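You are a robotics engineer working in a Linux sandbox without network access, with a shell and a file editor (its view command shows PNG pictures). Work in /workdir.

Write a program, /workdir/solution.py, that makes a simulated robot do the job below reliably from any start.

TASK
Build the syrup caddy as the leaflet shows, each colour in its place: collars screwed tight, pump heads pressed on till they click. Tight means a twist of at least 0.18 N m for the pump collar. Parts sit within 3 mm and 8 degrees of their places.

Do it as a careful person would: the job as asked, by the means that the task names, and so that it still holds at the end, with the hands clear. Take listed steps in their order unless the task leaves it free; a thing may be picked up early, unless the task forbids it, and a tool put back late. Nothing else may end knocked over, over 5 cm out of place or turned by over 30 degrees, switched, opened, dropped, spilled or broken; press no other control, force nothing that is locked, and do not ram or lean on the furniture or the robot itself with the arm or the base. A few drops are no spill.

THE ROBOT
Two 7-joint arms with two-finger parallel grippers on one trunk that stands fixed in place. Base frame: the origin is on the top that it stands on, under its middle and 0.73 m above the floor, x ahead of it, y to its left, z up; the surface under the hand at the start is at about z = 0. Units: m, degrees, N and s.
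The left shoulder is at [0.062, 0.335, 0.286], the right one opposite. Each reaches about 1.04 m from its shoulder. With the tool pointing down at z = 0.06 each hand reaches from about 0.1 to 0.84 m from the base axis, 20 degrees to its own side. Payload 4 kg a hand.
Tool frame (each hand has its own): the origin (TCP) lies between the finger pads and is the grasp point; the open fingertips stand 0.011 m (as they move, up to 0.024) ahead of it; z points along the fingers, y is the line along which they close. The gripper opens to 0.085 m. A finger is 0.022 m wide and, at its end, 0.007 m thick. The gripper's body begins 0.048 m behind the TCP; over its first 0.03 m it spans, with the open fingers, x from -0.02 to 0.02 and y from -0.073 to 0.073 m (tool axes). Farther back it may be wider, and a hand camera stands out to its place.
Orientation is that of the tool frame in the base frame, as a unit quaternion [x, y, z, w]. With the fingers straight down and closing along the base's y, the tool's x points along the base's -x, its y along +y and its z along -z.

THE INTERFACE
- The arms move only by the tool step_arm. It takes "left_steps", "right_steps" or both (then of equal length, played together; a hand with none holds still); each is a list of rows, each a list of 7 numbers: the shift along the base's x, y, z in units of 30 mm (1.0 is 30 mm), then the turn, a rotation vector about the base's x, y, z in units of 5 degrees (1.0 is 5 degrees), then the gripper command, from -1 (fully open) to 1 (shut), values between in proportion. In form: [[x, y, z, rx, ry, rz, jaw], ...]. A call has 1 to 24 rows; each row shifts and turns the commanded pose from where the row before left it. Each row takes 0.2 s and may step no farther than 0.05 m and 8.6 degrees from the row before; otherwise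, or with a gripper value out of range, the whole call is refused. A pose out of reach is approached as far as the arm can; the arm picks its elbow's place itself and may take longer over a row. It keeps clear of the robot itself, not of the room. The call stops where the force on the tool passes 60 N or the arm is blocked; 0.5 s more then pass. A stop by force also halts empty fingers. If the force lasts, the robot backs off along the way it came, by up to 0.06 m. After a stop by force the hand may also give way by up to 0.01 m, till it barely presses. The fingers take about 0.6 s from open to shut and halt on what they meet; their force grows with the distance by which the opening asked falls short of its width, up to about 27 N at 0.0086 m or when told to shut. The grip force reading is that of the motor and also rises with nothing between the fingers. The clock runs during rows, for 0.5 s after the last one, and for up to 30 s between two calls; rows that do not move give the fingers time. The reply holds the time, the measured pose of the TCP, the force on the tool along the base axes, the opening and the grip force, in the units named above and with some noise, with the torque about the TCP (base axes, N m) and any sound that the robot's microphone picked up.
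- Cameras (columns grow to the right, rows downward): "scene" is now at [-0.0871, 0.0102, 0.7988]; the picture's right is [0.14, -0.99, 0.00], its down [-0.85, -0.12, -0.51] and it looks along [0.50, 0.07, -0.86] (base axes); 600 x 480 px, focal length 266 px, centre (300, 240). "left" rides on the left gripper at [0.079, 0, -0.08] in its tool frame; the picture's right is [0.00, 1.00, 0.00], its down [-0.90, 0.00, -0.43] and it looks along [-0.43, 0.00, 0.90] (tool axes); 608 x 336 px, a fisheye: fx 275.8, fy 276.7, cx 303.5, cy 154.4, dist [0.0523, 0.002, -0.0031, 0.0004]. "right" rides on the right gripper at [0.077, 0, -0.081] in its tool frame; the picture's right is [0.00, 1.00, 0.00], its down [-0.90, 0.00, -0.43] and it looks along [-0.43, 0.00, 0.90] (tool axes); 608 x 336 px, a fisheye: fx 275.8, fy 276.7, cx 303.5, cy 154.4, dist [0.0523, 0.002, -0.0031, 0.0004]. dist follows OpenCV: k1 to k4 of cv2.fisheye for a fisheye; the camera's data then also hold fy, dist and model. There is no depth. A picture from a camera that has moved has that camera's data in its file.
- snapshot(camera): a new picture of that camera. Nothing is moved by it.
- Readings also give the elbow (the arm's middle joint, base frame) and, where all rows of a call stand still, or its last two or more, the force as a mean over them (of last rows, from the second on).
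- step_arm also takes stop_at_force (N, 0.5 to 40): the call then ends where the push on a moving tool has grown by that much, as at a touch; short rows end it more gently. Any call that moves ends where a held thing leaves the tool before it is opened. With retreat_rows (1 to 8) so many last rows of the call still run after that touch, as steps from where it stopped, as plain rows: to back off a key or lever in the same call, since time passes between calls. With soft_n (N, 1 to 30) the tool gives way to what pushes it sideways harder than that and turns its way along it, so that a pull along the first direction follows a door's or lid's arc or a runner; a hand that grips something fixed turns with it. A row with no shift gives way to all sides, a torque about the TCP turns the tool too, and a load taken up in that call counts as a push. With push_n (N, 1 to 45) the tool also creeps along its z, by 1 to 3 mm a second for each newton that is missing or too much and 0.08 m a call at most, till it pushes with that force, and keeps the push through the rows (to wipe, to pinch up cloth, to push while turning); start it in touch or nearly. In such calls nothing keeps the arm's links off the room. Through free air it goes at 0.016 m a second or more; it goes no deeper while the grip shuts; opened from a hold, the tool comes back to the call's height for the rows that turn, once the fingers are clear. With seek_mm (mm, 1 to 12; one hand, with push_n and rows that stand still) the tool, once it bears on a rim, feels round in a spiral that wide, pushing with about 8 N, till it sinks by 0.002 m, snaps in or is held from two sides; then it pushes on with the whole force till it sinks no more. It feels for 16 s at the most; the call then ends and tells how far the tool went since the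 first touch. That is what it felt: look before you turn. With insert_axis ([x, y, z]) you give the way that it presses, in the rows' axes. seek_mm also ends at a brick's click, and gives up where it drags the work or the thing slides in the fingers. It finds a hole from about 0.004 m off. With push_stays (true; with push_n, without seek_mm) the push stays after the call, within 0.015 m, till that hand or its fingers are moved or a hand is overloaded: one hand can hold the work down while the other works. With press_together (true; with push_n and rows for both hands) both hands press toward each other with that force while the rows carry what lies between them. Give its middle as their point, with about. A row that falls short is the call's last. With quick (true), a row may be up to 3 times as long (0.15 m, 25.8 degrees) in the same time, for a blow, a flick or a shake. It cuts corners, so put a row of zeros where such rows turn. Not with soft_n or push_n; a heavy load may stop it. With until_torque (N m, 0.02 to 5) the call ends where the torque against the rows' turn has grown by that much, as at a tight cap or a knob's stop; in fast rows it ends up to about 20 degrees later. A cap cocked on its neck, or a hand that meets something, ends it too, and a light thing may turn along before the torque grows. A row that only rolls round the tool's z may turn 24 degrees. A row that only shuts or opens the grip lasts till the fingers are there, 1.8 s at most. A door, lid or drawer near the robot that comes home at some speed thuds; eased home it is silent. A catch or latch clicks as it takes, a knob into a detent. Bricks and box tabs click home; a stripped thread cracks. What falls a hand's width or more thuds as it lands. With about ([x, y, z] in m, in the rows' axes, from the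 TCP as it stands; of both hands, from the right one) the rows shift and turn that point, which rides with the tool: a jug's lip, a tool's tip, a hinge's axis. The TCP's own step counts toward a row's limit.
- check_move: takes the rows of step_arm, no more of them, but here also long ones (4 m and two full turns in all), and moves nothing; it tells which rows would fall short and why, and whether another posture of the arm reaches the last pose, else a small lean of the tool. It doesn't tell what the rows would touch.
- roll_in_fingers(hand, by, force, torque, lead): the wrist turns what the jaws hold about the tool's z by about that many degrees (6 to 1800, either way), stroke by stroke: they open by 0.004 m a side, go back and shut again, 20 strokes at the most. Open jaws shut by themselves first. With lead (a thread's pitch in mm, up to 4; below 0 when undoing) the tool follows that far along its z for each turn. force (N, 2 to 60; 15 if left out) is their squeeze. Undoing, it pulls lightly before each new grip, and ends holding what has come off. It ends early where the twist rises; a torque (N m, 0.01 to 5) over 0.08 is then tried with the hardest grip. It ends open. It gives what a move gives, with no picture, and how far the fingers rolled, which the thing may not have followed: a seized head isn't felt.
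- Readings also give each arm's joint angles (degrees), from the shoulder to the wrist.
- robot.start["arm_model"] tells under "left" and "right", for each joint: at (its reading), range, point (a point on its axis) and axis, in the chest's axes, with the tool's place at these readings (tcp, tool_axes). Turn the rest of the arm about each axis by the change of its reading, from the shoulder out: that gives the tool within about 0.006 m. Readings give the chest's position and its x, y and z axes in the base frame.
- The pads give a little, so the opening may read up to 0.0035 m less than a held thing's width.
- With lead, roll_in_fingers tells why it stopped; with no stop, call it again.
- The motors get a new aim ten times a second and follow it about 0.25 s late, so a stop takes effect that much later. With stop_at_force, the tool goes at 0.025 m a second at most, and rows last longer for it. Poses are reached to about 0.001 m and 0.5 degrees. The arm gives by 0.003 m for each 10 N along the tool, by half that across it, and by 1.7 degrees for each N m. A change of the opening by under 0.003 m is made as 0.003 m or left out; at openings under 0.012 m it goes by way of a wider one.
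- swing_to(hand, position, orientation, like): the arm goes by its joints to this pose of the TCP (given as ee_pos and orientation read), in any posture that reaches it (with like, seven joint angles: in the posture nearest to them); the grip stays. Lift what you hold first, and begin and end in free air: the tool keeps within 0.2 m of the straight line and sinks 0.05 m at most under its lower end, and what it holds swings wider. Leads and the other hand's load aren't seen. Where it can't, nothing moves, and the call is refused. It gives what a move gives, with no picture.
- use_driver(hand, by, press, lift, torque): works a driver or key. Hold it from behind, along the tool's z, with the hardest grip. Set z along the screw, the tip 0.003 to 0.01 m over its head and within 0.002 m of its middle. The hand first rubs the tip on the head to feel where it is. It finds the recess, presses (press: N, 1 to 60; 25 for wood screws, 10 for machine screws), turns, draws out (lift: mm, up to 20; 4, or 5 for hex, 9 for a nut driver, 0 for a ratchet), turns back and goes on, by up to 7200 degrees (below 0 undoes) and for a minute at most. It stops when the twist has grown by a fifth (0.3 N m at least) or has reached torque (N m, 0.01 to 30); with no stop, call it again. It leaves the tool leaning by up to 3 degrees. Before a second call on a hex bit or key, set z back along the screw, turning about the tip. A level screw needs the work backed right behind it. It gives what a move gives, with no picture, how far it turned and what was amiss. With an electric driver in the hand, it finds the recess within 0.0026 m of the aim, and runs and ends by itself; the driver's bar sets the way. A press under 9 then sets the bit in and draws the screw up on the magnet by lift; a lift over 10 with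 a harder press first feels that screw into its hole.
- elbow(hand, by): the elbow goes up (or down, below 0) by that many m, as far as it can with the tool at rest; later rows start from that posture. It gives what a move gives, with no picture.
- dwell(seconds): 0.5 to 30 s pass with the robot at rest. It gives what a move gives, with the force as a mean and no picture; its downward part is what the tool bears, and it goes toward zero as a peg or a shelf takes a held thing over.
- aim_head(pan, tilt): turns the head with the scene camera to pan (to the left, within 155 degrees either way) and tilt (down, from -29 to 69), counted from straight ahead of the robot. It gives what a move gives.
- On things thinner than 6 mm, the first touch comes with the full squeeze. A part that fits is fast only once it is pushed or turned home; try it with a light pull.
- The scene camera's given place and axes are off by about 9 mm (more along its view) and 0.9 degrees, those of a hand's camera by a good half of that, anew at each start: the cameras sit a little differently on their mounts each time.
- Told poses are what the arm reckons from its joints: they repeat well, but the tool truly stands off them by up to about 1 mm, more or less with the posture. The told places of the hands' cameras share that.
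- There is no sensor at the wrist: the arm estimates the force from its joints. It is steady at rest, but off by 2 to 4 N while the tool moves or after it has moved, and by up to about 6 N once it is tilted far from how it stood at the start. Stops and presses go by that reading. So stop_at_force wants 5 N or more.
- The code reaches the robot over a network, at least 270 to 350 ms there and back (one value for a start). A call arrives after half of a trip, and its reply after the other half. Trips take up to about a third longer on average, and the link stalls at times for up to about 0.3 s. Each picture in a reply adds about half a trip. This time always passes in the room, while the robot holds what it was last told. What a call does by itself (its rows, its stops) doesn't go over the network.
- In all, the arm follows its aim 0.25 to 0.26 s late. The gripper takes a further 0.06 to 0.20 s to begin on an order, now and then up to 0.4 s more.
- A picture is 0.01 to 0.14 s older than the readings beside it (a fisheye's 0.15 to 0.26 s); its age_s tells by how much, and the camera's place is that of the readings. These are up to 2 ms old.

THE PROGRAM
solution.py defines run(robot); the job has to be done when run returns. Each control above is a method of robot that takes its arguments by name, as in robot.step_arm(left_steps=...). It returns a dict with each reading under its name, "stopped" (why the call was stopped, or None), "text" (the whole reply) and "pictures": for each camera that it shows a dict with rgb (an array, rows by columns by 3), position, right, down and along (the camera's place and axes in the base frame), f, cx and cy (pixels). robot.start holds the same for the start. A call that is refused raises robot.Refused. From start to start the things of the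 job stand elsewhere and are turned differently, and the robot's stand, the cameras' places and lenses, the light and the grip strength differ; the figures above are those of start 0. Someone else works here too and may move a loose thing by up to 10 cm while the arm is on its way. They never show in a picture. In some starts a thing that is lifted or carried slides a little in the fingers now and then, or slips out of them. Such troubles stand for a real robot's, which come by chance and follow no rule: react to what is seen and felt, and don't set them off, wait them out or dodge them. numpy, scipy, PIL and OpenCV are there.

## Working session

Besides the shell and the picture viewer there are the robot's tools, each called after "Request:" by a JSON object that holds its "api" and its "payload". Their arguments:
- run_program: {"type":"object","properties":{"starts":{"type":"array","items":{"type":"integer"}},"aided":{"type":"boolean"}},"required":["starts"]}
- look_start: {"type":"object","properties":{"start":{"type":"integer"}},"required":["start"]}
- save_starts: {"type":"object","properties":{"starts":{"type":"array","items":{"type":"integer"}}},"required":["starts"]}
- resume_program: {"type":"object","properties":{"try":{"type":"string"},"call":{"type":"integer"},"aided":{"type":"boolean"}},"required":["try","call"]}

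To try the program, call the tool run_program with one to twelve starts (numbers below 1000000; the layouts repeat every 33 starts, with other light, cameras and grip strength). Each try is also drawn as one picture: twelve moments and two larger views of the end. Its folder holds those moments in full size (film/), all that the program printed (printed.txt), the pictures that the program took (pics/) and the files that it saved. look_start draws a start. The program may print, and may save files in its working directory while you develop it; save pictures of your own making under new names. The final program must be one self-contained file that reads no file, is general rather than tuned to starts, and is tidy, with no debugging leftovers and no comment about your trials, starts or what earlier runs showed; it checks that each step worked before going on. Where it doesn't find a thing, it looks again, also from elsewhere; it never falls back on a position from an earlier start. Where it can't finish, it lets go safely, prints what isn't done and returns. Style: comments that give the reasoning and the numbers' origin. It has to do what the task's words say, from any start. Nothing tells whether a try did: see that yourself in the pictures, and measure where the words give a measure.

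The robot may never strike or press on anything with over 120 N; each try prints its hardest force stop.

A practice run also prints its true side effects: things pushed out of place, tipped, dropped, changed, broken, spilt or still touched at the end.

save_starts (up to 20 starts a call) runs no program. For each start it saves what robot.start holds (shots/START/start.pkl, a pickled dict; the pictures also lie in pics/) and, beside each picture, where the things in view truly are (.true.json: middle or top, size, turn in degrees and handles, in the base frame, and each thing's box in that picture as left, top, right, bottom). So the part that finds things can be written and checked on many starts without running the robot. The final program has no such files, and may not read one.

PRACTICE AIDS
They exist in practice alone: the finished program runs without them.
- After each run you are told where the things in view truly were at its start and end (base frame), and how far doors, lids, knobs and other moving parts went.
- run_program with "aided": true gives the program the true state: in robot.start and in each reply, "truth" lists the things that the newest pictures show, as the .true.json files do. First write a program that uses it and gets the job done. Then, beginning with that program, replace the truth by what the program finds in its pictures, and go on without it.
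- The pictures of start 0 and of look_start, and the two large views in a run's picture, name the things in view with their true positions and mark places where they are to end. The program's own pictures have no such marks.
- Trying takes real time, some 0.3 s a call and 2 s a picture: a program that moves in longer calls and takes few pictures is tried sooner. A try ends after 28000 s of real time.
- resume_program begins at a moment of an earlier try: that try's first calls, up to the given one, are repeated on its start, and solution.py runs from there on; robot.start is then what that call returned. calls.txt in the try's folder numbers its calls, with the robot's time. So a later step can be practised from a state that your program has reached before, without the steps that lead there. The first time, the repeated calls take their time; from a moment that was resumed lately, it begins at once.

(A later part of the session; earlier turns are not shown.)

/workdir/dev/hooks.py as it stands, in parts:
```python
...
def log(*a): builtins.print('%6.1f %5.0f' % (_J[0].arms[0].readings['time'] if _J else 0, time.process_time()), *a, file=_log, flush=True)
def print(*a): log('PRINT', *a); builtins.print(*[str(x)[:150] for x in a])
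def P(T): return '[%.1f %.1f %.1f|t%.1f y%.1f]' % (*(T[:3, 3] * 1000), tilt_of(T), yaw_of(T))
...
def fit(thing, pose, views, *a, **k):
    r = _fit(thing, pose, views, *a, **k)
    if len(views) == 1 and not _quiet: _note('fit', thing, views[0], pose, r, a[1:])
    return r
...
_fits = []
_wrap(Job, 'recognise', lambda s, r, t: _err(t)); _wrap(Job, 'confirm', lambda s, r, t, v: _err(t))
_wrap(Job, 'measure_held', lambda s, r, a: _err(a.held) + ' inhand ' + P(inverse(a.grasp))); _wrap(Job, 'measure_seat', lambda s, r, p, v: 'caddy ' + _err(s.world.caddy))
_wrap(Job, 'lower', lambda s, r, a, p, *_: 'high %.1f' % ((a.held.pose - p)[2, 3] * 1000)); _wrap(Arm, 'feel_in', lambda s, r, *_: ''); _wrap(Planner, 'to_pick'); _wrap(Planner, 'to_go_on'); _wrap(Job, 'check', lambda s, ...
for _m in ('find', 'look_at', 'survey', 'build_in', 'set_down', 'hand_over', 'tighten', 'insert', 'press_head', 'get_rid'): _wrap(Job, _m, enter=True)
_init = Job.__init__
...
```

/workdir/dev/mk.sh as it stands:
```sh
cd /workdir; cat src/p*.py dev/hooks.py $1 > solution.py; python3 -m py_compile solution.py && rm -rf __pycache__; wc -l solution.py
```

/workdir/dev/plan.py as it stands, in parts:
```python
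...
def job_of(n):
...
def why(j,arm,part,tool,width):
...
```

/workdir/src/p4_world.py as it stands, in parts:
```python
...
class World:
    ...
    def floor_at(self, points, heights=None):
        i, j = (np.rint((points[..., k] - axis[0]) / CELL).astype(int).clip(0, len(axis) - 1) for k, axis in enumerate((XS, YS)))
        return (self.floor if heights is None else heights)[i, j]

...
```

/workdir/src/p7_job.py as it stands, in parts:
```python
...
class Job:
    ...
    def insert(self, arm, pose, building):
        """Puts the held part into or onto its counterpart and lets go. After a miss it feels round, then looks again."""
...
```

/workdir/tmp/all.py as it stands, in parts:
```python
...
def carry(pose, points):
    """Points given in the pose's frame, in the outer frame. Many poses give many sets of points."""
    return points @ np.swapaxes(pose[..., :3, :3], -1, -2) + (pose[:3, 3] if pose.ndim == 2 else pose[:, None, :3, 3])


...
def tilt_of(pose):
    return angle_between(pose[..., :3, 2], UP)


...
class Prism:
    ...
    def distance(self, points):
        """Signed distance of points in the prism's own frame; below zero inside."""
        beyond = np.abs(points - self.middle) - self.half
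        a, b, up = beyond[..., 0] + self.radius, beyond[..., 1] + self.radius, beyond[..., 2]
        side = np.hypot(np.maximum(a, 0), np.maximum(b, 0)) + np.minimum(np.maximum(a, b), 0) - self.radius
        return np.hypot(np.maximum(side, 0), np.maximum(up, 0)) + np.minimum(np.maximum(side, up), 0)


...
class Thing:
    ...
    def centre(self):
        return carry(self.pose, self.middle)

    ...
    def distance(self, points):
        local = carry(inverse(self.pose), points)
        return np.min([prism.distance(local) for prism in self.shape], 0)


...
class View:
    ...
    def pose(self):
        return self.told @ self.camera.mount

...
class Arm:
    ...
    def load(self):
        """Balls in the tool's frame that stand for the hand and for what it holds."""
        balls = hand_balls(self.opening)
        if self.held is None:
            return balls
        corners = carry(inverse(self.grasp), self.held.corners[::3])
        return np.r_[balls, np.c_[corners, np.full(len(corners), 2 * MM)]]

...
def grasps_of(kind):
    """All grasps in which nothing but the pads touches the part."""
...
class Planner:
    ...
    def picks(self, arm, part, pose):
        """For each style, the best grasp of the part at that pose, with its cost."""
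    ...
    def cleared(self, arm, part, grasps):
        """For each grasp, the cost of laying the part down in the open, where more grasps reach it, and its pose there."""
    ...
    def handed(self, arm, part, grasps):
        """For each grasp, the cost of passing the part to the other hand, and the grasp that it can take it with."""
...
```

```bash
cd /workdir; rm -f tmp/w27.pkl tmp/w30.pkl tmp/w24.pkl tmp/w11.pkl tmp/w1.pkl; export OMP_NUM_THREADS=1; (python3 dev/plan.py 27 24 1 > tmp/o1 2>&1 &  python3 dev/plan.py 30 11 > tmp/o2 2>&1; wait); cat tmp/o1 tmp/o2; python3 - <<'E'
import pickle
A=pickle.load(open('/workdir/tmp/allt.pkl','rb'))
for n in (27,30):
    print(n,[(x['name'][-8:],[round(c*1000) for c in x['centre']],x['tilt']) for x in A[n] if 'coll' in x['name'] or 'head' in x['name'] or 'bott' in x['name']])
E
```

```text
27 gbo:r0/45(3.1)S1.9,r0/0(0.1)>0.2 33s
24 ghe:r1/90(1.3)PASS>0.3 gpl:r0/25(2.0)S1.5,l0/25(1.9)>1.5 24s
1 gbo:r2/-75(0.5)S5.7,r0/0(0.1)>0.2 mbo:l2/-75(0.5)S5.9,l0/0(0.1)>0.2 gpl:r0/25(1.9)S1.5,l0/25(1.8)>1.5 32s
30 lhe:FAIL[ 485. -299.   11.] gpl:r0/25(2.0)S1.5,l0/25(1.8)>1.6 20s
11 gbo:r2/-90(7.0)PASS>0.2 lbo:l3/120(2.6)PASS>0.2 mbo:l3/90(0.5)PASS>0.2 22s
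27 [('p bottle', [468, 244, 62], 0), ('p bottle', [188, 333, 53], 0), ('p bottle', [175, 429, 53], 0), ('p collar', [202, -61, 11], 0), ('ump head', [603, -342, 12], 0), ('p collar', [536, 247, 16], 21), ('ump head', [294, -419, 12], 0), ('p collar', [503, 373, 20], 0), ('ump head', [354, -262, 21], 0)]
30 [('p bottle', [426, 211, 62], 0), ('p bottle', [625, 238, 53], 0), ('p bottle', [192, 399, 53], 0), ('p collar', [177, 215, 11], 0), ('ump head', [502, -303, 10], 76), ('p collar', [299, 206, 20], 0), ('ump head', [148, -410, 12], 0), ('p collar', [510, 327, 11], 0), ('ump head', [342, -305, 21], 0)]
```

```bash
cd /workdir; cat > tmp/t3.py <<'E'
import sys; sys.path.insert(0,'/workdir/dev')
from plan import *
j=job_of(30); w=j.world; pl=j.planner
for p in j.parts[:9]: p.pose=w.caddy.pose@p.seat
h=j.parts[9]; print(h,h.pose.round(3),w.walls, w.floor_at(carry(h.pose,h.corners),w.bumps).max())
for t in w.things:
    if t is not h and t.distance(h.centre[None])[0]<.09: print(t.kind,t.pose[:3,3].round(3))
for bold in (0,1):
  pl.bold=bold
  for a in j.arms:
    P=pl.picks(a,h,h.pose); print(a.name,[(g.style,round(c,1)) for c,g in P])
    if P:
        G=[g for _,g in P]; print([round(c,1) for c,_ in pl.handed(a,h,G)],[round(c,1) for c,_ in pl.cleared(a,h,G)])
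G=[g for g in grasps_of('head') if 180-tilt_of(h.pose@g.pose)<35]
for g in G[::max(1,len(G)//14)]: print(g.style,round(180-tilt_of(h.pose@g.pose)),why(j,j.arms[1],h,h.pose@g.pose,g.width))
E
OMP_NUM_THREADS=1 python3 tmp/t3.py
```

```text
lime head [[ 0.532  0.06   0.844  0.485]
 [-0.806  0.341  0.484 -0.299]
 [-0.259 -0.938  0.23   0.011]
 [ 0.     0.     0.     1.   ]] (np.float64(0.7099999999999997), np.float64(0.44500000000000084)) 0.0
leaflet [ 0.494 -0.051  0.   ]
easel [ 0.494 -0.051  0.   ]
tube [ 0.428 -0.249  0.01 ]
plate [ 0.431 -0.366  0.009]
stand [ 0.431 -0.366  0.009]
left []
right []
left [((1, 70, 60), np.float64(3.8))]
[inf] [np.float64(15.9)]
right []
(1, 70, 45) 29 [26,46,0,106,43,44,140] r35 leaflet-0 | r30 leaflet19 |[29,28,0,97,30,67,158] r17 room50 | r26 leaflet28 | r16 room50
(1, 90, 45) 32 [26,41,0,128,98,29,85] r17 tube-12 | r16 tube-9 |[30,15,0,121,48,42,141] r24 room50 | r19 tube11 | r26 room50
(1, 70, 60) 15 [16,42,0,105,24,39,170] r5 leaflet2 | r2 leaflet22 |[18,26,0,94,17,65,180] r-5 room50 | r-0 leaflet31 | r-3 room50
(1, 90, 60) 20 [12,36,0,126,87,10,111] r1 tube-13 | r5 tube-7 |[14,12,0,118,18,35,181] r-6 room50 | r8 tube21 | r-2 room50
(1, 270, 225) 32 [26,41,0,128,98,29,-95] r17 tube-12 | r16 tube-9 |[30,15,0,121,48,42,-40] r24 room50 | r19 tube11 | r26 room50
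(1, 290, 225) 29 [26,46,0,106,43,44,-40] r36 leaflet-21 | r41 leaflet-0 |[29,28,0,97,30,67,-23] r48 room50 | r41 leaflet8 | r47 room50
(1, 270, 240) 20 [12,36,0,126,87,10,-69] r1 tube-13 | r5 tube-7 |[14,12,0,118,18,35,1] r27 room50 | r8 tube21 | r27 room50
(1, 290, 240) 15 [16,42,0,105,24,39,-10] r31 leaflet-18 | r38 leaflet-5 |[18,26,0,94,17,65,0] r51 room50 | r40 leaflet4 | r50 room50
(3, 90, 45) 32 [25,42,0,131,105,30,78] r14 tube-26 | r13 tube-14 |[30,13,0,124,48,41,140] r21 room50 | r16 tube2 | r23 room50
(3, 90, 60) 20 [11,36,0,129,105,10,93] r1 tube-25 | r3 tube-13 |[13,10,0,120,18,34,182] r-7 room50 | r6 tube14 | r-1 room50
(3, 105, 60) 32 [5,41,0,143,-2,-36,-153] r2 tube-15 | r-2 tube-5 |[5,3,0,136,10,10,-165] r1 room50 | r4 tube11 | r1 room50
(3, 270, 225) 32 [26,42,0,131,105,30,-102] r14 tube-26 | r13 tube-14 |[30,13,0,124,48,41,-40] r21 room50 | r16 tube2 | r23 room50
(3, 255, 240) 32 [5,41,0,143,-3,-36,27] r2 tube-15 | r-2 tube-5 |[5,3,0,136,10,10,15] r1 room50 | r4 tube11 | r1 room50
(3, 270, 240) 20 [11,36,0,129,105,10,-87] r1 tube-25 | r3 tube-13 |[13,10,0,120,18,34,1] r25 room50 | r6 tube14 | r26 room50
```

```bash
cd /workdir; sed -i "s/_wrap(Job, 'recognise', lambda s, r, t: _err(t))/_wrap(Job, 'recognise', lambda s, r, t, *_: _err(t))/; s/'press_head', 'get_rid')/'press_head', 'get_rid', 'review', 'aim_spout')/; s/builtins.print(\*\[str(x)\[:150\] for x in a\])/builtins.print(*[str(x)[:90] for x in a])/" dev/hooks.py; sed -i "s/    if len(views) == 1 and not _quiet: _note/    if len(views) == 1 and not _quiet and sys._getframe(1).f_code.co_name in ('confirm', 'measure_held', 'measure_seat', 'check', 'tighten', 'review'): _note/" dev/hooks.py; sh dev/mk.sh
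```

```text
2017 solution.py
```

Request:
{"api": "run_program", "payload": {"starts": [0,1,4,5,6,8,11,12,24,30], "aided": true}}

```text
start 0: the program ran to its end; ended at 3099 s after 778 calls; force stops 0; side effects: none; picture: runs/014_start0/film.png
truly, at the start (base frame, m): syrup caddy middle [0.337, 0.064, 0.023], turned -99.0 degrees; lime pump bottle middle [0.422, 0.333, 0.062], turned 111.0 degrees; syrup pump middle [0.255, -0.149, 0.078], turned -88.0 degrees; lime name plate middle [0.346, -0.265, 0.027], turned -88.0 degrees; mango pump bottle middle [0.35, 0.461, 0.062], turned 137.0 degrees; syrup pump middle [0.341, -0.146, 0.078], turned -88.0 degrees; mango name plate middle [0.432, -0.262, 0.027], turned -88.0 degrees; ginger pump bottle middle [0.333, 0.299, 0.062], turned -53.0 degrees; syrup pump middle [0.427, -0.143, 0.078], turned -88.0 degrees; ginger name plate middle [0.26, -0.268, 0.027], turned -88.0 degrees; pump collar middle [0.184, 0.306, 0.02], turned 113.0 degrees; pump head middle [0.486, -0.367, 0.012], turned -99.0 degrees; pump collar middle [0.454, -0.008, 0.011], turned -146.0 degrees; pump head middle [0.276, -0.359, 0.012], turned 76.0 degrees; pump collar middle [0.453, 0.127, 0.011], turned -112.0 degrees; pump head middle [0.343, -0.203, 0.021], turned -88.0 degrees
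truly, at the end (base frame, m): syrup caddy middle [0.337, 0.064, 0.023], turned -99.0 degrees; lime pump bottle middle [0.367, 0.149, 0.066], turned 82.0 degrees; syrup pump middle [0.353, 0.061, 0.092], turned -21.0 degrees; lime name plate middle [0.345, -0.265, 0.027], turned -88.0 degrees; mango pump bottle middle [0.353, 0.061, 0.066], turned 81.0 degrees; syrup pump middle [0.366, 0.149, 0.092], turned -23.0 degrees; mango name plate middle [0.431, -0.261, 0.027], turned -88.0 degrees; ginger pump bottle middle [0.34, -0.025, 0.066], turned -99.0 degrees; syrup pump middle [0.426, -0.142, 0.078], turned -76.0 degrees; ginger name plate middle [0.259, -0.268, 0.027], turned -88.0 degrees; pump collar middle [0.184, 0.306, 0.02], turned 113.0 degrees; pump head middle [0.486, -0.367, 0.012], turned -99.0 degrees; pump collar middle [0.454, -0.008, 0.011], turned -146.0 degrees; pump head middle [0.276, -0.359, 0.012], turned 76.0 degrees; pump collar middle [0.453, 0.127, 0.011], turned -112.0 degrees; pump head middle [0.342, -0.203, 0.021], turned -88.0 degrees
Trying again: the white pump slipped out of the fingers.
Trying again: the white pump can't be found.
Trying again: the white pump can't be found.
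Trying again: the white pump can't be found.
Trying again: no way was found to get the white pump to its place.
Trying again: no way was found to get the white pump to its place.
Trying again: no way was found to get the white pump to its place.
Trying again: no way was found to get the white pump to its place.
Trying again: no way was found to get the white pump to its place.
Trying again: no way was found to get the white pump to its place.
Stopped: the white pump couldn't be built in. Not done: white pump, black collar, black collar, black collar, lime head, mango head, ginger head,

start 1: the program ran to its end; ended at 1919 s after 630 calls; force stops 0; side effects: none; picture: runs/014_start1/film.png
truly, at the start (base frame, m): syrup caddy middle [0.38, -0.05, 0.023], turned -90.0 degrees; lime pump bottle middle [0.487, 0.086, 0.053], turned -148.0 degrees; syrup pump middle [0.289, -0.261, 0.078], turned -92.0 degrees; lime name plate middle [0.37, -0.383, 0.027], turned -92.0 degrees; mango pump bottle middle [0.558, 0.357, 0.026], turned 96.0 degrees; syrup pump middle [0.375, -0.265, 0.078], turned -92.0 degrees; mango name plate middle [0.456, -0.386, 0.027], turned -92.0 degrees; ginger pump bottle middle [0.168, 0.224, 0.026], turned 101.0 degrees; syrup pump middle [0.461, -0.268, 0.078], turned -92.0 degrees; ginger name plate middle [0.284, -0.38, 0.027], turned -92.0 degrees; pump collar middle [0.219, 0.023, 0.011], turned 45.0 degrees; pump head middle [0.498, -0.09, 0.012], turned 153.0 degrees; pump collar middle [0.355, 0.144, 0.016], turned -32.0 degrees; pump head middle [0.612, -0.308, 0.012], turned 13.0 degrees; pump collar middle [0.431, 0.309, 0.02], turned -174.0 degrees; pump head middle [0.372, -0.321, 0.021], turned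 -92.0 degrees
truly, at the end (base frame, m): syrup caddy middle [0.38, -0.05, 0.023], turned -90.0 degrees; lime pump bottle middle [0.396, 0.038, 0.066], turned -180.0 degrees; syrup pump middle [0.396, -0.138, 0.092], turned -34.0 degrees; lime name plate middle [0.34, 0.038, 0.031], turned 90.0 degrees; mango pump bottle middle [0.396, -0.049, 0.066], turned 0.0 degrees; syrup pump middle [0.396, 0.038, 0.092], turned -89.0 degrees; mango name plate middle [0.382, -0.389, 0.016], turned -93.0 degrees; ginger pump bottle middle [0.396, -0.138, 0.066], turned 0.0 degrees; syrup pump middle [0.396, -0.049, 0.092], turned -36.0 degrees; ginger name plate middle [0.34, -0.138, 0.031], turned 89.0 degrees; pump collar middle [0.396, -0.049, 0.116], turned -14.0 degrees; pump head middle [0.383, 0.038, 0.162], turned -89.0 degrees; pump collar middle [0.396, -0.138, 0.116], turned -40.0 degrees; pump head middle [0.383, -0.049, 0.162], turned -89.0 degrees; pump collar middle [0.396, 0.038, 0.116], turned 156.0 degrees; pump head middle [0.383, -0.138, 0.162], turned -92.0 degrees
Trying again: the mango head doesn't go in.
Trying again: the mango head doesn't go in.
Trying again: no way was found to get the mango plate to its place.
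Trying again: no way was found to get the mango plate to its place.
Trying again: no way was found to get the mango plate to its place.
Trying again: no way was found to get the mango plate to its place.
Trying again: no way was found to get the mango plate to its place.
Trying again: no way was found to get the mango plate to its place.
Trying again: no way was found to get the mango plate to its place.
Trying again: no way was found to get the mango plate to its place.
Trying again: no way was found to get the mango plate to its place.
Trying again: no way was found to get the mango plate to its place.
Stopped: the mango plate couldn't be built in. Not done: mango plate

start 4: the program ran to its end; ended at 1475 s after 488 calls; force stops 0; side effects: none; picture: runs/014_start4/film.png
truly, at the start (base frame, m): syrup caddy middle [0.352, -0.049, 0.023], turned -86.0 degrees; lime pump bottle middle [0.411, 0.202, 0.062], turned -157.0 degrees; syrup pump middle [0.258, -0.255, 0.078], turned -92.0 degrees; lime name plate middle [0.341, -0.377, 0.027], turned -92.0 degrees; mango pump bottle middle [0.386, 0.386, 0.053], turned -62.0 degrees; syrup pump middle [0.344, -0.258, 0.078], turned -92.0 degrees; mango name plate middle [0.427, -0.379, 0.027], turned -92.0 degrees; ginger pump bottle middle [0.178, 0.321, 0.059], turned -50.0 degrees; syrup pump middle [0.43, -0.26, 0.078], turned -92.0 degrees; ginger name plate middle [0.255, -0.374, 0.027], turned -92.0 degrees; pump collar middle [0.235, -0.021, 0.011], turned 1.0 degrees; pump head middle [0.172, -0.44, 0.012], turned -140.0 degrees; pump collar middle [0.222, 0.4, 0.011], turned 73.0 degrees; pump head middle [0.319, -0.465, 0.012], turned 176.0 degrees; pump collar middle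 [0.51, 0.289, 0.011], turned 128.0 degrees; pump head middle [0.342, -0.315, 0.021], turned -92.0 degrees
truly, at the end (base frame, m): syrup caddy middle [0.352, -0.049, 0.023], turned -86.0 degrees; lime pump bottle middle [0.362, 0.041, 0.066], turned -176.0 degrees; syrup pump middle [0.374, -0.136, 0.092], turned -48.0 degrees; lime name plate middle [0.306, 0.036, 0.031], turned 93.0 degrees; mango pump bottle middle [0.368, -0.048, 0.066], turned -87.0 degrees; syrup pump middle [0.368, -0.047, 0.092], turned -87.0 degrees; mango name plate middle [0.312, -0.051, 0.031], turned 94.0 degrees; ginger pump bottle middle [0.374, -0.136, 0.066], turned 94.0 degrees; syrup pump middle [0.362, 0.04, 0.092], turned -3.0 degrees; ginger name plate middle [0.317, -0.139, 0.031], turned 94.0 degrees; pump collar middle [0.374, -0.136, 0.116], turned -25.0 degrees; pump head middle [0.349, 0.04, 0.162], turned -87.0 degrees; pump collar middle [0.368, -0.048, 0.116], turned 174.0 degrees; pump head middle [0.355, -0.048, 0.162], turned -87.0 degrees; pump collar middle [0.362, 0.041, 0.116], turned 141.0 degrees; pump head middle [0.361, -0.137, 0.162], turned -87.0 degrees
The caddy is built.

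start 5: the program ran to its end; ended at 1238 s after 414 calls; force stops 0; side effects: none; picture: runs/014_start5/film.png
truly, at the start (base frame, m): syrup caddy middle [0.369, -0.009, 0.023], turned -90.0 degrees; lime pump bottle middle [0.215, 0.39, 0.053], turned 107.0 degrees; syrup pump middle [0.304, -0.215, 0.078], turned -90.0 degrees; lime name plate middle [0.39, -0.334, 0.027], turned -90.0 degrees; mango pump bottle middle [0.416, 0.418, 0.058], turned -49.0 degrees; syrup pump middle [0.39, -0.215, 0.078], turned -90.0 degrees; mango name plate middle [0.476, -0.334, 0.027], turned -90.0 degrees; ginger pump bottle middle [0.354, 0.215, 0.062], turned 67.0 degrees; syrup pump middle [0.476, -0.215, 0.078], turned -90.0 degrees; ginger name plate middle [0.304, -0.334, 0.027], turned -90.0 degrees; pump collar middle [0.254, 0.274, 0.018], turned 153.0 degrees; pump head middle [0.572, -0.294, 0.012], turned -32.0 degrees; pump collar middle [0.483, 0.114, 0.011], turned 110.0 degrees; pump head middle [0.101, -0.184, 0.012], turned 45.0 degrees; pump collar middle [0.433, 0.179, 0.016], turned -106.0 degrees; pump head middle [0.389, -0.272, 0.021], turned -90.0 degrees
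truly, at the end (base frame, m): syrup caddy middle [0.369, -0.009, 0.023], turned -91.0 degrees; lime pump bottle middle [0.386, 0.079, 0.066], turned 89.0 degrees; syrup pump middle [0.384, -0.096, 0.092], turned -92.0 degrees; lime name plate middle [0.33, 0.079, 0.031], turned 89.0 degrees; mango pump bottle middle [0.385, -0.009, 0.066], turned -91.0 degrees; syrup pump middle [0.386, 0.079, 0.092], turned -27.0 degrees; mango name plate middle [0.329, -0.008, 0.031], turned 90.0 degrees; ginger pump bottle middle [0.384, -0.096, 0.066], turned 89.0 degrees; syrup pump middle [0.385, -0.009, 0.092], turned -41.0 degrees; ginger name plate middle [0.328, -0.096, 0.031], turned 89.0 degrees; pump collar middle [0.386, 0.079, 0.116], turned 132.0 degrees; pump head middle [0.373, 0.079, 0.162], turned -89.0 degrees; pump collar middle [0.385, -0.009, 0.116], turned 71.0 degrees; pump head middle [0.372, -0.009, 0.162], turned -90.0 degrees; pump collar middle [0.384, -0.096, 0.116], turned -157.0 degrees; pump head middle [0.371, -0.096, 0.162], turned -90.0 degrees
Trying again: the caddy isn't where it was.
The caddy is built.

start 6: the program ran to its end; ended at 1495 s after 498 calls; force stops 0; side effects: none; picture: runs/014_start6/film.png
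truly, at the start (base frame, m): syrup caddy middle [0.372, 0.006, 0.023], turned -98.0 degrees; lime pump bottle middle [0.601, 0.283, 0.053], turned -12.0 degrees; syrup pump middle [0.304, -0.215, 0.078], turned -90.0 degrees; lime name plate middle [0.39, -0.334, 0.027], turned -90.0 degrees; mango pump bottle middle [0.474, 0.285, 0.062], turned 113.0 degrees; syrup pump middle [0.39, -0.215, 0.078], turned -90.0 degrees; mango name plate middle [0.476, -0.334, 0.027], turned -90.0 degrees; ginger pump bottle middle [0.457, 0.442, 0.026], turned 90.0 degrees; syrup pump middle [0.476, -0.215, 0.078], turned -90.0 degrees; ginger name plate middle [0.304, -0.334, 0.027], turned -90.0 degrees; pump collar middle [0.195, -0.031, 0.011], turned -116.0 degrees; pump head middle [0.392, -0.418, 0.012], turned -27.0 degrees; pump collar middle [0.509, 0.208, 0.02], turned -104.0 degrees; pump head middle [0.588, -0.351, 0.012], turned 148.0 degrees; pump collar middle [0.175, 0.309, 0.011], turned -97.0 degrees; pump head middle [0.389, -0.272, 0.021], turned -90.0 degrees
truly, at the end (base frame, m): syrup caddy middle [0.372, 0.006, 0.023], turned -98.0 degrees; lime pump bottle middle [0.4, 0.092, 0.066], turned -8.0 degrees; syrup pump middle [0.376, -0.083, 0.092], turned -102.0 degrees; lime name plate middle [0.344, 0.098, 0.031], turned 82.0 degrees; mango pump bottle middle [0.388, 0.004, 0.066], turned 82.0 degrees; syrup pump middle [0.4, 0.091, 0.092], turned -26.0 degrees; mango name plate middle [0.332, 0.012, 0.031], turned 82.0 degrees; ginger pump bottle middle [0.376, -0.083, 0.066], turned -99.0 degrees; syrup pump middle [0.388, 0.005, 0.092], turned -38.0 degrees; ginger name plate middle [0.321, -0.075, 0.031], turned 82.0 degrees; pump collar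 middle [0.376, -0.083, 0.116], turned -103.0 degrees; pump head middle [0.387, 0.093, 0.162], turned -98.0 degrees; pump collar middle [0.388, 0.004, 0.116], turned -168.0 degrees; pump head middle [0.375, 0.007, 0.162], turned -99.0 degrees; pump collar middle [0.4, 0.092, 0.116], turned -106.0 degrees; pump head middle [0.364, -0.081, 0.162], turned -98.0 degrees
The caddy is built.

start 8: the program ran to its end; ended at 1607 s after 520 calls; force stops 0; side effects: none; picture: runs/014_start8/film.png
truly, at the start (base frame, m): syrup caddy middle [0.32, 0.059, 0.023], turned -88.0 degrees; lime pump bottle middle [0.542, 0.378, 0.053], turned -113.0 degrees; syrup pump middle [0.264, -0.149, 0.078], turned -90.0 degrees; lime name plate middle [0.349, -0.269, 0.027], turned -90.0 degrees; mango pump bottle middle [0.364, 0.388, 0.062], turned -151.0 degrees; syrup pump middle [0.35, -0.15, 0.078], turned -90.0 degrees; mango name plate middle [0.435, -0.269, 0.027], turned -90.0 degrees; ginger pump bottle middle [0.324, 0.493, 0.057], turned 101.0 degrees; syrup pump middle [0.436, -0.15, 0.078], turned -90.0 degrees; ginger name plate middle [0.263, -0.268, 0.027], turned -90.0 degrees; pump collar middle [0.217, 0.286, 0.02], turned -140.0 degrees; pump head middle [0.434, 0.009, 0.012], turned -95.0 degrees; pump collar middle [0.212, 0.463, 0.017], turned -37.0 degrees; pump head middle [0.233, -0.35, 0.012], turned 119.0 degrees; pump collar middle [0.376, 0.3, 0.02], turned 103.0 degrees; pump head middle [0.349, -0.207, 0.021], turned -90.0 degrees
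truly, at the end (base frame, m): syrup caddy middle [0.32, 0.059, 0.023], turned -88.0 degrees; lime pump bottle middle [0.334, 0.147, 0.066], turned -178.0 degrees; lime name plate middle [0.278, 0.145, 0.031], turned 92.0 degrees; mango pump bottle middle [0.337, 0.059, 0.066], turned 92.0 degrees; syrup pump middle [0.336, 0.059, 0.092], turned -74.0 degrees; mango name plate middle [0.28, 0.058, 0.031], turned 91.0 degrees; ginger pump bottle middle [0.338, -0.029, 0.066], turned 2.0 degrees; syrup pump middle [0.335, 0.146, 0.092], turned -151.0 degrees; ginger name plate middle [0.282, -0.03, 0.031], turned 92.0 degrees; pump collar middle [0.337, 0.059, 0.116], turned 72.0 degrees; pump head middle [0.322, 0.146, 0.162], turned -88.0 degrees; pump collar middle [0.334, 0.147, 0.116], turned -97.0 degrees; pump head middle [0.323, 0.059, 0.162], turned -89.0 degrees; pump collar middle [0.338, -0.029, 0.116], turned 32.0 degrees; pump head middle [0.326, -0.029, 0.162], turned -88.0 degrees
Trying again: the white pump doesn't seem to sit right.
Trying again: the caddy isn't where it was.
Trying again: the caddy isn't where it was.
The caddy is built.

start 11: the program ran to its end; ended at 1525 s after 491 calls; force stops 0; side effects: none; picture: runs/014_start11/film.png
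truly, at the start (base frame, m): syrup caddy middle [0.324, 0.039, 0.023], turned -92.0 degrees; lime pump bottle middle [0.206, 0.496, 0.026], turned 145.0 degrees; syrup pump middle [0.254, -0.165, 0.078], turned -90.0 degrees; lime name plate middle [0.34, -0.284, 0.027], turned -90.0 degrees; mango pump bottle middle [0.508, 0.448, 0.026], turned 22.0 degrees; syrup pump middle [0.34, -0.165, 0.078], turned -90.0 degrees; mango name plate middle [0.426, -0.284, 0.027], turned -90.0 degrees; ginger pump bottle middle [0.15, 0.453, 0.057], turned 87.0 degrees; syrup pump middle [0.426, -0.165, 0.078], turned -90.0 degrees; ginger name plate middle [0.254, -0.284, 0.027], turned -90.0 degrees; pump collar middle [0.264, 0.23, 0.015], turned 120.0 degrees; pump head middle [0.423, -0.032, 0.012], turned -156.0 degrees; pump collar middle [0.347, 0.24, 0.016], turned 69.0 degrees; pump head middle [0.192, -0.108, 0.012], turned 171.0 degrees; pump collar middle [0.426, 0.151, 0.011], turned -26.0 degrees; pump head middle [0.339, -0.222, 0.021], turned -90.0 degrees
truly, at the end (base frame, m): syrup caddy middle [0.325, 0.039, 0.023], turned -92.0 degrees; lime pump bottle middle [0.343, 0.126, 0.066], turned -92.0 degrees; syrup pump middle [0.341, 0.038, 0.092], turned -36.0 degrees; lime name plate middle [0.288, 0.129, 0.031], turned 88.0 degrees; mango pump bottle middle [0.341, 0.038, 0.066], turned -2.0 degrees; syrup pump middle [0.338, -0.05, 0.092], turned -64.0 degrees; mango name plate middle [0.285, 0.041, 0.031], turned 88.0 degrees; ginger pump bottle middle [0.338, -0.05, 0.066], turned 178.0 degrees; syrup pump middle [0.343, 0.126, 0.092], turned -82.0 degrees; ginger name plate middle [0.282, -0.048, 0.031], turned 88.0 degrees; pump collar middle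 [0.338, -0.05, 0.116], turned 54.0 degrees; pump head middle [0.33, 0.127, 0.162], turned -93.0 degrees; pump collar middle [0.341, 0.038, 0.116], turned 43.0 degrees; pump head middle [0.328, 0.039, 0.162], turned -92.0 degrees; pump collar middle [0.343, 0.126, 0.116], turned -18.0 degrees; pump head middle [0.325, -0.049, 0.162], turned -93.0 degrees
Trying again: no way was found to get the black collar to its place.
The caddy is built.

start 12: the program ran to its end; ended at 1948 s after 655 calls; force stops 0; side effects: none; picture: runs/014_start12/film.png
truly, at the start (base frame, m): syrup caddy middle [0.395, -0.012, 0.023], turned -88.0 degrees; lime pump bottle middle [0.198, 0.342, 0.053], turned -57.0 degrees; syrup pump middle [0.304, -0.215, 0.078], turned -90.0 degrees; lime name plate middle [0.39, -0.334, 0.027], turned -90.0 degrees; mango pump bottle middle [0.484, 0.323, 0.062], turned -36.0 degrees; syrup pump middle [0.39, -0.215, 0.078], turned -90.0 degrees; mango name plate middle [0.476, -0.334, 0.027], turned -90.0 degrees; ginger pump bottle middle [0.417, 0.206, 0.062], turned 0.0 degrees; syrup pump middle [0.476, -0.215, 0.078], turned -90.0 degrees; ginger name plate middle [0.304, -0.334, 0.027], turned -90.0 degrees; pump collar middle [0.202, 0.148, 0.011], turned 124.0 degrees; pump head middle [0.343, -0.408, 0.012], turned 47.0 degrees; pump collar middle [0.501, 0.182, 0.017], turned 138.0 degrees; pump head middle [0.196, -0.321, 0.012], turned -15.0 degrees; pump collar middle [0.615, 0.345, 0.011], turned -117.0 degrees; pump head middle [0.389, -0.272, 0.021], turned -90.0 degrees
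truly, at the end (base frame, m): syrup caddy middle [0.395, -0.012, 0.023], turned -88.0 degrees; lime pump bottle middle [0.409, 0.076, 0.066], turned -88.0 degrees; syrup pump middle [0.414, -0.099, 0.092], turned -59.0 degrees; lime name plate middle [0.353, 0.074, 0.031], turned 92.0 degrees; mango pump bottle middle [0.412, -0.012, 0.066], turned 2.0 degrees; syrup pump middle [0.412, -0.012, 0.092], turned -43.0 degrees; mango name plate middle [0.355, -0.013, 0.031], turned 91.0 degrees; ginger pump bottle middle [0.414, -0.099, 0.066], turned 2.0 degrees; syrup pump middle [0.409, 0.077, 0.092], turned -92.0 degrees; ginger name plate middle [0.358, -0.101, 0.031], turned 92.0 degrees; pump collar middle [0.412, -0.012, 0.116], turned 79.0 degrees; pump head middle [0.396, 0.076, 0.162], turned -88.0 degrees; pump collar middle [0.414, -0.099, 0.116], turned 95.0 degrees; pump head middle [0.399, -0.012, 0.162], turned -89.0 degrees; pump collar middle [0.409, 0.076, 0.116], turned -143.0 degrees; pump head middle [0.401, -0.1, 0.162], turned -89.0 degrees
Trying again: the mango plate doesn't go in.
Trying again: no way was found to get the mango plate to its place.
Trying again: no way was found to get the mango plate to its place.
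Trying again: no way was found to get the mango plate to its place.
The caddy is built.

start 24: the program ran to its end; ended at 1401 s after 459 calls; force stops 0; side effects: none; picture: runs/014_start24/film.png
truly, at the start (base frame, m): syrup caddy middle [0.33, -0.05, 0.023], turned -90.0 degrees; lime pump bottle middle [0.507, 0.243, 0.053], turned -127.0 degrees; syrup pump middle [0.254, -0.265, 0.078], turned -90.0 degrees; lime name plate middle [0.34, -0.384, 0.027], turned -90.0 degrees; mango pump bottle middle [0.446, 0.028, 0.053], turned 177.0 degrees; syrup pump middle [0.34, -0.265, 0.078], turned -90.0 degrees; mango name plate middle [0.426, -0.384, 0.027], turned -90.0 degrees; ginger pump bottle middle [0.148, 0.262, 0.057], turned 49.0 degrees; syrup pump middle [0.426, -0.265, 0.078], turned -90.0 degrees; ginger name plate middle [0.254, -0.384, 0.027], turned -90.0 degrees; pump collar middle [0.171, 0.154, 0.015], turned 173.0 degrees; pump head middle [0.097, -0.22, 0.012], turned 156.0 degrees; pump collar middle [0.307, 0.397, 0.011], turned 163.0 degrees; pump head middle [0.537, -0.36, 0.012], turned 85.0 degrees; pump collar middle [0.303, 0.131, 0.015], turned 46.0 degrees; pump head middle [0.339, -0.322, 0.021], turned -90.0 degrees
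truly, at the end (base frame, m): syrup caddy middle [0.33, -0.05, 0.023], turned -90.0 degrees; lime pump bottle middle [0.346, 0.038, 0.066], turned -180.0 degrees; syrup pump middle [0.346, -0.139, 0.092], turned -46.0 degrees; lime name plate middle [0.29, 0.038, 0.031], turned 90.0 degrees; mango pump bottle middle [0.346, -0.05, 0.066], turned 90.0 degrees; syrup pump middle [0.347, -0.05, 0.092], turned -31.0 degrees; mango name plate middle [0.29, -0.05, 0.031], turned 90.0 degrees; ginger pump bottle middle [0.346, -0.138, 0.066], turned 90.0 degrees; syrup pump middle [0.346, 0.038, 0.092], turned -88.0 degrees; ginger name plate middle [0.29, -0.138, 0.031], turned 90.0 degrees; pump collar middle [0.346, 0.038, 0.116], turned 118.0 degrees; pump head middle [0.333, 0.038, 0.162], turned -90.0 degrees; pump collar middle [0.346, -0.05, 0.116], turned 164.0 degrees; pump head middle [0.333, -0.05, 0.162], turned -90.0 degrees; pump collar middle [0.346, -0.138, 0.116], turned 78.0 degrees; pump head middle [0.333, -0.138, 0.162], turned -91.0 degrees
The caddy is built.

start 30: the program ran to its end; ended at 3396 s after 1098 calls; force stops 0; side effects: none; picture: runs/014_start30/film.png
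truly, at the start (base frame, m): syrup caddy middle [0.34, -0.027, 0.023], turned -102.0 degrees; lime pump bottle middle [0.426, 0.211, 0.062], turned -22.0 degrees; syrup pump middle [0.257, -0.249, 0.078], turned -90.0 degrees; lime name plate middle [0.344, -0.367, 0.027], turned -90.0 degrees; mango pump bottle middle [0.625, 0.238, 0.053], turned 109.0 degrees; syrup pump middle [0.343, -0.248, 0.078], turned -90.0 degrees; mango name plate middle [0.43, -0.366, 0.027], turned -90.0 degrees; ginger pump bottle middle [0.192, 0.399, 0.053], turned -172.0 degrees; syrup pump middle [0.429, -0.247, 0.078], turned -90.0 degrees; ginger name plate middle [0.258, -0.368, 0.027], turned -90.0 degrees; pump collar middle [0.177, 0.215, 0.011], turned -148.0 degrees; pump head middle [0.502, -0.303, 0.01], turned 76.0 degrees; pump collar middle [0.299, 0.206, 0.02], turned -69.0 degrees; pump head middle [0.148, -0.41, 0.012], turned -62.0 degrees; pump collar middle [0.51, 0.327, 0.011], turned -103.0 degrees; pump head middle [0.342, -0.305, 0.021], turned -90.0 degrees
truly, at the end (base frame, m): syrup caddy middle [0.34, -0.027, 0.023], turned -102.0 degrees; lime pump bottle middle [0.374, 0.056, 0.066], turned -12.0 degrees; syrup pump middle [0.338, -0.117, 0.092], turned -104.0 degrees; lime name plate middle [0.343, -0.367, 0.027], turned -90.0 degrees; mango pump bottle middle [0.356, -0.031, 0.066], turned 78.0 degrees; syrup pump middle [0.356, -0.031, 0.092], turned -42.0 degrees; mango name plate middle [0.429, -0.366, 0.027], turned -90.0 degrees; ginger pump bottle middle [0.337, -0.116, 0.066], turned -102.0 degrees; syrup pump middle [0.374, 0.056, 0.092], turned -23.0 degrees; ginger name plate middle [0.257, -0.368, 0.027], turned -90.0 degrees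; pump collar middle [0.374, 0.056, 0.116], turned -137.0 degrees; pump head middle [0.502, -0.303, 0.01], turned 76.0 degrees; pump collar middle [0.337, -0.116, 0.116], turned -72.0 degrees; pump head middle [0.344, -0.029, 0.162], turned -99.0 degrees; pump collar middle [0.356, -0.031, 0.116], turned 168.0 degrees; pump head middle [0.325, -0.114, 0.162], turned -102.0 degrees
Trying again: no way was found to get the lime head to its place.
Trying again: the mango head doesn't keep still for a grasp.
Trying again: the mango head doesn't keep still for a grasp.
Trying again: the mango head doesn't keep still for a grasp.
Trying again: the mango head doesn't keep still for a grasp.
Trying again: the mango head doesn't keep still for a grasp.
Trying again: the mango head doesn't keep still for a grasp.
Trying again: the mango head doesn't keep still for a grasp.
Trying again: the mango head doesn't keep still for a grasp.
Trying again: the mango head doesn't keep still for a grasp.
Trying again: no way was found to get the lime head to its place.
Trying again: no way was found to get the lime head to its place.
Trying again: no way was found to get the lime head to its place.
Trying again: no way was found to get the lime head to its place.
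Trying again: no way was found to get the lime head to its place.
Trying again: no way was found to get the lime head to its place.
Trying again: no way was found to get the lime head to its place.
Trying again: no way was found to get the lime head to its place.
Trying again: no way was found to get the lime head to its place.
Stopped: the lime head couldn't be built in. Not done: lime head, lime plate, mango plate, ginger plate
```

```bash
cd /workdir; cp -r src tmp/src_v2; T=$(grep -m1 PRINT runs/014_start0/log.txt | awk '{print int($1)}'); W=170 dev/L 014_start0 $((T-12)) $((T+1)) ; grep -E "recognise|> survey|PRINT|to_pick" runs/014_start0/log.txt | awk -v t=$T '$1>t' | cut -c1-150 | head -24
```

```text
269 101 sw l [428.0 -142.2 197.5|t179.7 y-69.1] F [0.9, -1.6, -1.1] w 0.0255 
270 103 st l {2, sf: 12} [428.3 -142.3 187.3|t179.6 y-69.2] F [1.7, -3.1, 2.2] w 0.0255 
270 fit white pump v34 [428.1 -142.9 9.3|t0.3 y5.8] -> [426.5 -144.0 9.3|t0.2 y5.9] share 0.71
270 = confirm (white pump v34) -> True [426.5 -144.0 9.3|t0.2 y5.8] ERR[-0.5 -0.8  0.3] true t0 y-88.0
272 105 st l {1} [426.2 -142.7 188.1|t179.4 y-69.2] F [1.3, -1.8, 0.7] w 0.0255 
276 106 st l {13, sf: 9} [426.3 -144.1 137.5|t179.7 y-69.1] F [0.7, 1.0, 1.1] w 0.0255 
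277 107 st l {1, sf: 9} [426.2 -143.9 137.4|t179.7 y-69.1] F [-0.1, 0.5, 2.0] w 0.0255 
278 108 st l {1} [426.6 -143.8 137.9|t179.6 y-69.1] F [2.1, 0.2, 2.1] w 0.0117 
281 109 st l {9} [426.6 -143.3 274.8|t179.7 y-69.2] F [-0.1, -0.9, -0.2] w 0.0 stopped in row 8 (left hand): the held thing left the tool; the commanded pose is now the m
281 ! build_in (white pump) the white pump slipped out of the fingers
281 PRINT Trying again: the white pump slipped out of the fingers.
281 CK 4 call 109
281 > build_in (white pump)
281 > find (white pump)
281 > look_at ([ 0.4266 -0.1433  0.04  ])
 281.1    47 PRINT Trying again: the white pump slipped out of the fingers.
 300.1    49 = recognise (white pump) -> 0.325 [375.5 18.2 0.0|t0.1 y1.0] ERR[ 35.5 164.1  -9. ] true t0 y-88.0
 321.7    53 = recognise (white pump) -> 0.3047 [106.7 -275.0 -1.5|t6.3 y-94.9] ERR[-153.9 -120.   -10.9] true t0 y-88.0
 321.7    53 > survey (right)
 370.6    58 = recognise (white pump) -> 0.4676 [631.1 378.3 3.3|t83.7 y50.8] ERR[160.7 468.2 -67.1] true t3 y-77.0
 403.1    69 = recognise (white pump) -> 0.3957 [283.3 33.7 3.3|t83.7 y-103.4] ERR[-40.9 246.4 -67.2] true t0 y-88.0
 403.1    69 > survey (left)
 458.9    76 = recognise (white pump) -> 0.3474 [279.0 32.5 3.4|t83.7 y-105.3] ERR[-42.9 244.7 -67.1] true t0 y-88.0
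 483.4    86 = recognise (white pump) -> 0.2951 [294.4 33.6 3.3|t83.8 y-93.9] ERR[-41.  248.  -67.2] true t0 y-88.0
 509.6    97 = recognise (white pump) -> 0.2843 [294.5 35.8 3.3|t83.8 y-93.6] ERR[-41.2 250.2 -67.2] true t0 y-88.0
 509.6    97 PRINT Trying again: the white pump can't be found.
 536.6   103 = recognise (white pump) -> 0.2856 [294.7 37.0 3.3|t83.8 y-93.7] ERR[-40.9 251.4 -67.3] true t0 y-88.0
 555.8   114 = recognise (white pump) -> 0.2983 [294.3 36.7 3.3|t83.8 y-93.9] ERR[-41.  251.1 -67.3] true t0 y-88.0
 555.8   114 > survey (left)
 605.6   124 = recognise (white pump) -> 0.2977 [294.3 36.6 3.3|t83.8 y-93.9] ERR[-41.  251.1 -67.3] true t0 y-88.0
 630.0   140 = recognise (white pump) -> 0.3021 [304.1 -58.7 11.3|t89.3 y-156.2] ERR[-26.8 155.7 -65.9] true t0 y-88.0
 630.0   140 > survey (right)
 690.7   151 = recognise (white pump) -> 0.3021 [304.1 -58.7 11.3|t89.3 y-156.2] ERR[-26.8 155.7 -65.9] true t0 y-88.0
 720.3   165 = recognise (white pump) -> 0.2866 [382.2 122.3 3.3|t83.8 y87.3] ERR[-48.  196.8 -67.2] true t3 y-77.0
 752.5   179 = recognise (white pump) -> 0.2928 [382.5 122.6 3.3|t83.8 y87.2] ERR[-47.9 197.1 -67.3] true t3 y-77.0
 752.5   179 PRINT Trying again: the white pump can't be found.
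 780.7   186 = recognise (white pump) -> 0.2632 [362.3 -13.3 3.3|t83.7 y-104.9] ERR[-47.  195.9 -67.1] true t3 y-77.0
 808.6   203 = recognise (white pump) -> 0.297 [350.7 -65.7 3.3|t83.8 y-106.8] ERR[ 30.5 145.9 -67.2] true t0 y-88.0
 808.6   203 > survey (left)
```

```bash
cd /workdir; for s in 1 12; do echo == $s; grep -E "mango plate" runs/014_start$s/log.txt | grep -vE "PRINT|! build_in|    fit|search" | cut -c1-170 | head -14; done; grep -E "= lower|feel_in|measure_held" runs/014_start12/log.txt | tail -22 | sed -E 's/(left|right) joints allow[^|]*\|//' | cut -c1-170 | head -12
```

```text
== 1
  95.0    26 = recognise (mango plate) -> 0.3291 [460.1 -382.1 9.0|t0.0 y107.3] ERR[4.1 3.9 0. ] true t0 y-92.0
  95.0    30 > find (mango plate)
 138.2    31 = recognise (mango plate) -> 0.5317 [455.0 -385.7 9.4|t0.1 y88.2] ERR[-1.   0.3  0.4] true t0 y-92.0
 501.6    70 > find (mango plate)
 518.3    71 = recognise (mango plate) -> 0.4584 [454.9 -385.6 9.3|t0.1 y88.3] ERR[-1.1  0.4  0.3] true t0 y-92.0
1672.2   165 > build_in (mango plate)
1672.2   166 = to_pick (mango plate) -> (right G(0, 25, 90) build [339.5 -49.1 13.1|t0.4 y-90.3]) 
1689.2   166 = confirm (mango plate v137) -> True [454.2 -385.8 9.3|t0.1 y87.7] ERR[-1.8  0.2  0.3] true t0 y-92.0
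1728.5   173 = to_pick (mango plate) -> (right G(0, 25, 90) build [339.5 -49.1 13.1|t0.4 y-90.3]) 
1735.7   173 = confirm (mango plate v142) -> False [370.5 -384.4 9.1|t0.1 y88.3] ERR[-11.6   4.6  11.1] true t70 y-93.0
1735.7   173 > find (mango plate)
1756.2   174 = recognise (mango plate) -> 0.4899 [361.9 -387.3 11.6|t90.0 y87.0] ERR[-2.2  0.8 -4.4] true t70 y-93.0
1756.2   174 ! to_pick (mango plate) no way was found to get the mango plate to its place
1756.2   174 > build_in (mango plate)
== 12
  94.8    26 = recognise (mango plate) -> 0.6318 [477.9 -332.5 9.2|t0.1 y91.7] ERR[1.9 1.5 0.2] true t0 y-90.0
1354.5   114 > build_in (mango plate)
1354.5   119 = to_pick (mango plate) -> (right G(0, 25, 90) build [356.4 -11.3 12.1|t0.3 y-87.7]) 
1375.6   119 = confirm (mango plate v106) -> True [476.7 -334.2 9.2|t0.1 y91.0] ERR[1.7 0.8 0.2] true t0 y-90.0
1416.3   127 = to_pick (mango plate) -> (right G(0, 25, 90) build [356.4 -11.3 12.1|t0.3 y-87.7]) 
1423.8   127 = confirm (mango plate v111) -> True [389.5 -334.6 9.0|t0.1 y90.5] ERR[4.4 0.4 0. ] true t17 y-90.0
1449.2   128 = measure_seat (mango plate v113) -> [355.5 -10.8 12.3|t0.3 y-87.6] caddy [395.5 -9.1 -0.5|t0.3 y-87.6] ERR[ 0.4  2.9 -1. ] true t0 y-88.0
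1460.6   129 = measure_seat (mango plate v114) -> [355.2 -11.0 12.5|t0.3 y-87.5] caddy [395.2 -9.2 -0.3|t0.3 y-87.5] ERR[ 0.1  2.7 -0.8] true t0 y-88.0
1478.9   129 ! insert (right [356.4 -11.3 12.1|t0.3 y-87.7] True) the mango plate doesn't go in
1519.3   134 ! insert (right [355.2 -11.0 12.5|t0.3 y-87.5] False) the mango plate doesn't go in
1519.3   134 ! set_down (right [355.2 -11.0 12.5|t0.3 y-87.5]) the mango plate doesn't go in
1541.9   135 > build_in (mango plate)
1729.1   160 > find (mango plate)
1754.9   162 = recognise (mango plate) -> 0.6678 [224.5 80.1 2.4|t89.8 y90.1] ERR[0.5 0.1 0.5] true t90 y90.0
1413.4   123 = feel_in (8) ->  the right tool went since the first touch: [-0.0045, -0.0013, -0.0089] | stopped in row 2 (right hand): it sank and bears again, or is held
1433.8   128 = measure_held (right) -> v112 [390.4 -334.1 202.3|t1.0 y90.7] ERR[ 5.1 -0.1  1.3] true t17 y-90.0 inhand [11.3 -0.1 37.3|t154.3 y-90.2]
1449.2   128 = measure_held (right) -> v113 [356.5 -11.3 42.5|t0.5 y-87.2] ERR[-4.4  0.7  1.5] true t16 y92.0 inhand [11.4 -0.1 36.9|t153.6 y-90.6]
1454.9   128 = lower (right [355.5 -10.8 12.3|t0.3 y-87.6] 0.009 8) -> None high 10.5
1457.8   128 = feel_in (8) ->  the right tool went since the first touch: [-0.0014, -0.0007, -0.0051] | stopped in row 2 (right hand): it sank and bears again, or is held
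1460.6   129 = measure_held (right) -> v114 [354.8 -8.1 42.3|t2.6 y-84.9] ERR[-6.2  2.1  2.3] true t15 y91.0 inhand [12.3 2.0 35.8|t153.3 y-91.8]
1468.5   129 = lower (right [355.2 -11.0 12.5|t0.3 y-87.5] 0.009 8) -> None high 10.9
1477.6   129 = feel_in (8) ->  the right tool went since the first touch: [-0.0009, -0.0005, -0.0058] | stopped in row 2 (right hand): it sank and bears again, or is held
1480.7   129 = measure_held (right) -> v115 [354.3 -10.7 202.2|t0.2 y-87.0] ERR[-5.8  2.3  2.2] true t18 y89.0 inhand [12.6 2.3 35.8|t153.3 y-92.7]
1493.9   133 = measure_held (right) -> v116 [353.4 -11.2 39.2|t0.2 y-87.5] ERR[-7.6  1.9  3.2] true t16 y89.0 inhand [13.7 1.9 35.9|t153.0 y-92.5]
1498.6   134 = lower (right [355.2 -11.0 12.5|t0.3 y-87.5] 0.009 8) -> None high 15.1
1503.8   134 = feel_in (8) ->  the right tool went since the first touch: [-0.003, -0.0006, -0.0076] | stopped in row 2 (right hand): it sank and bears again, or is held 
```

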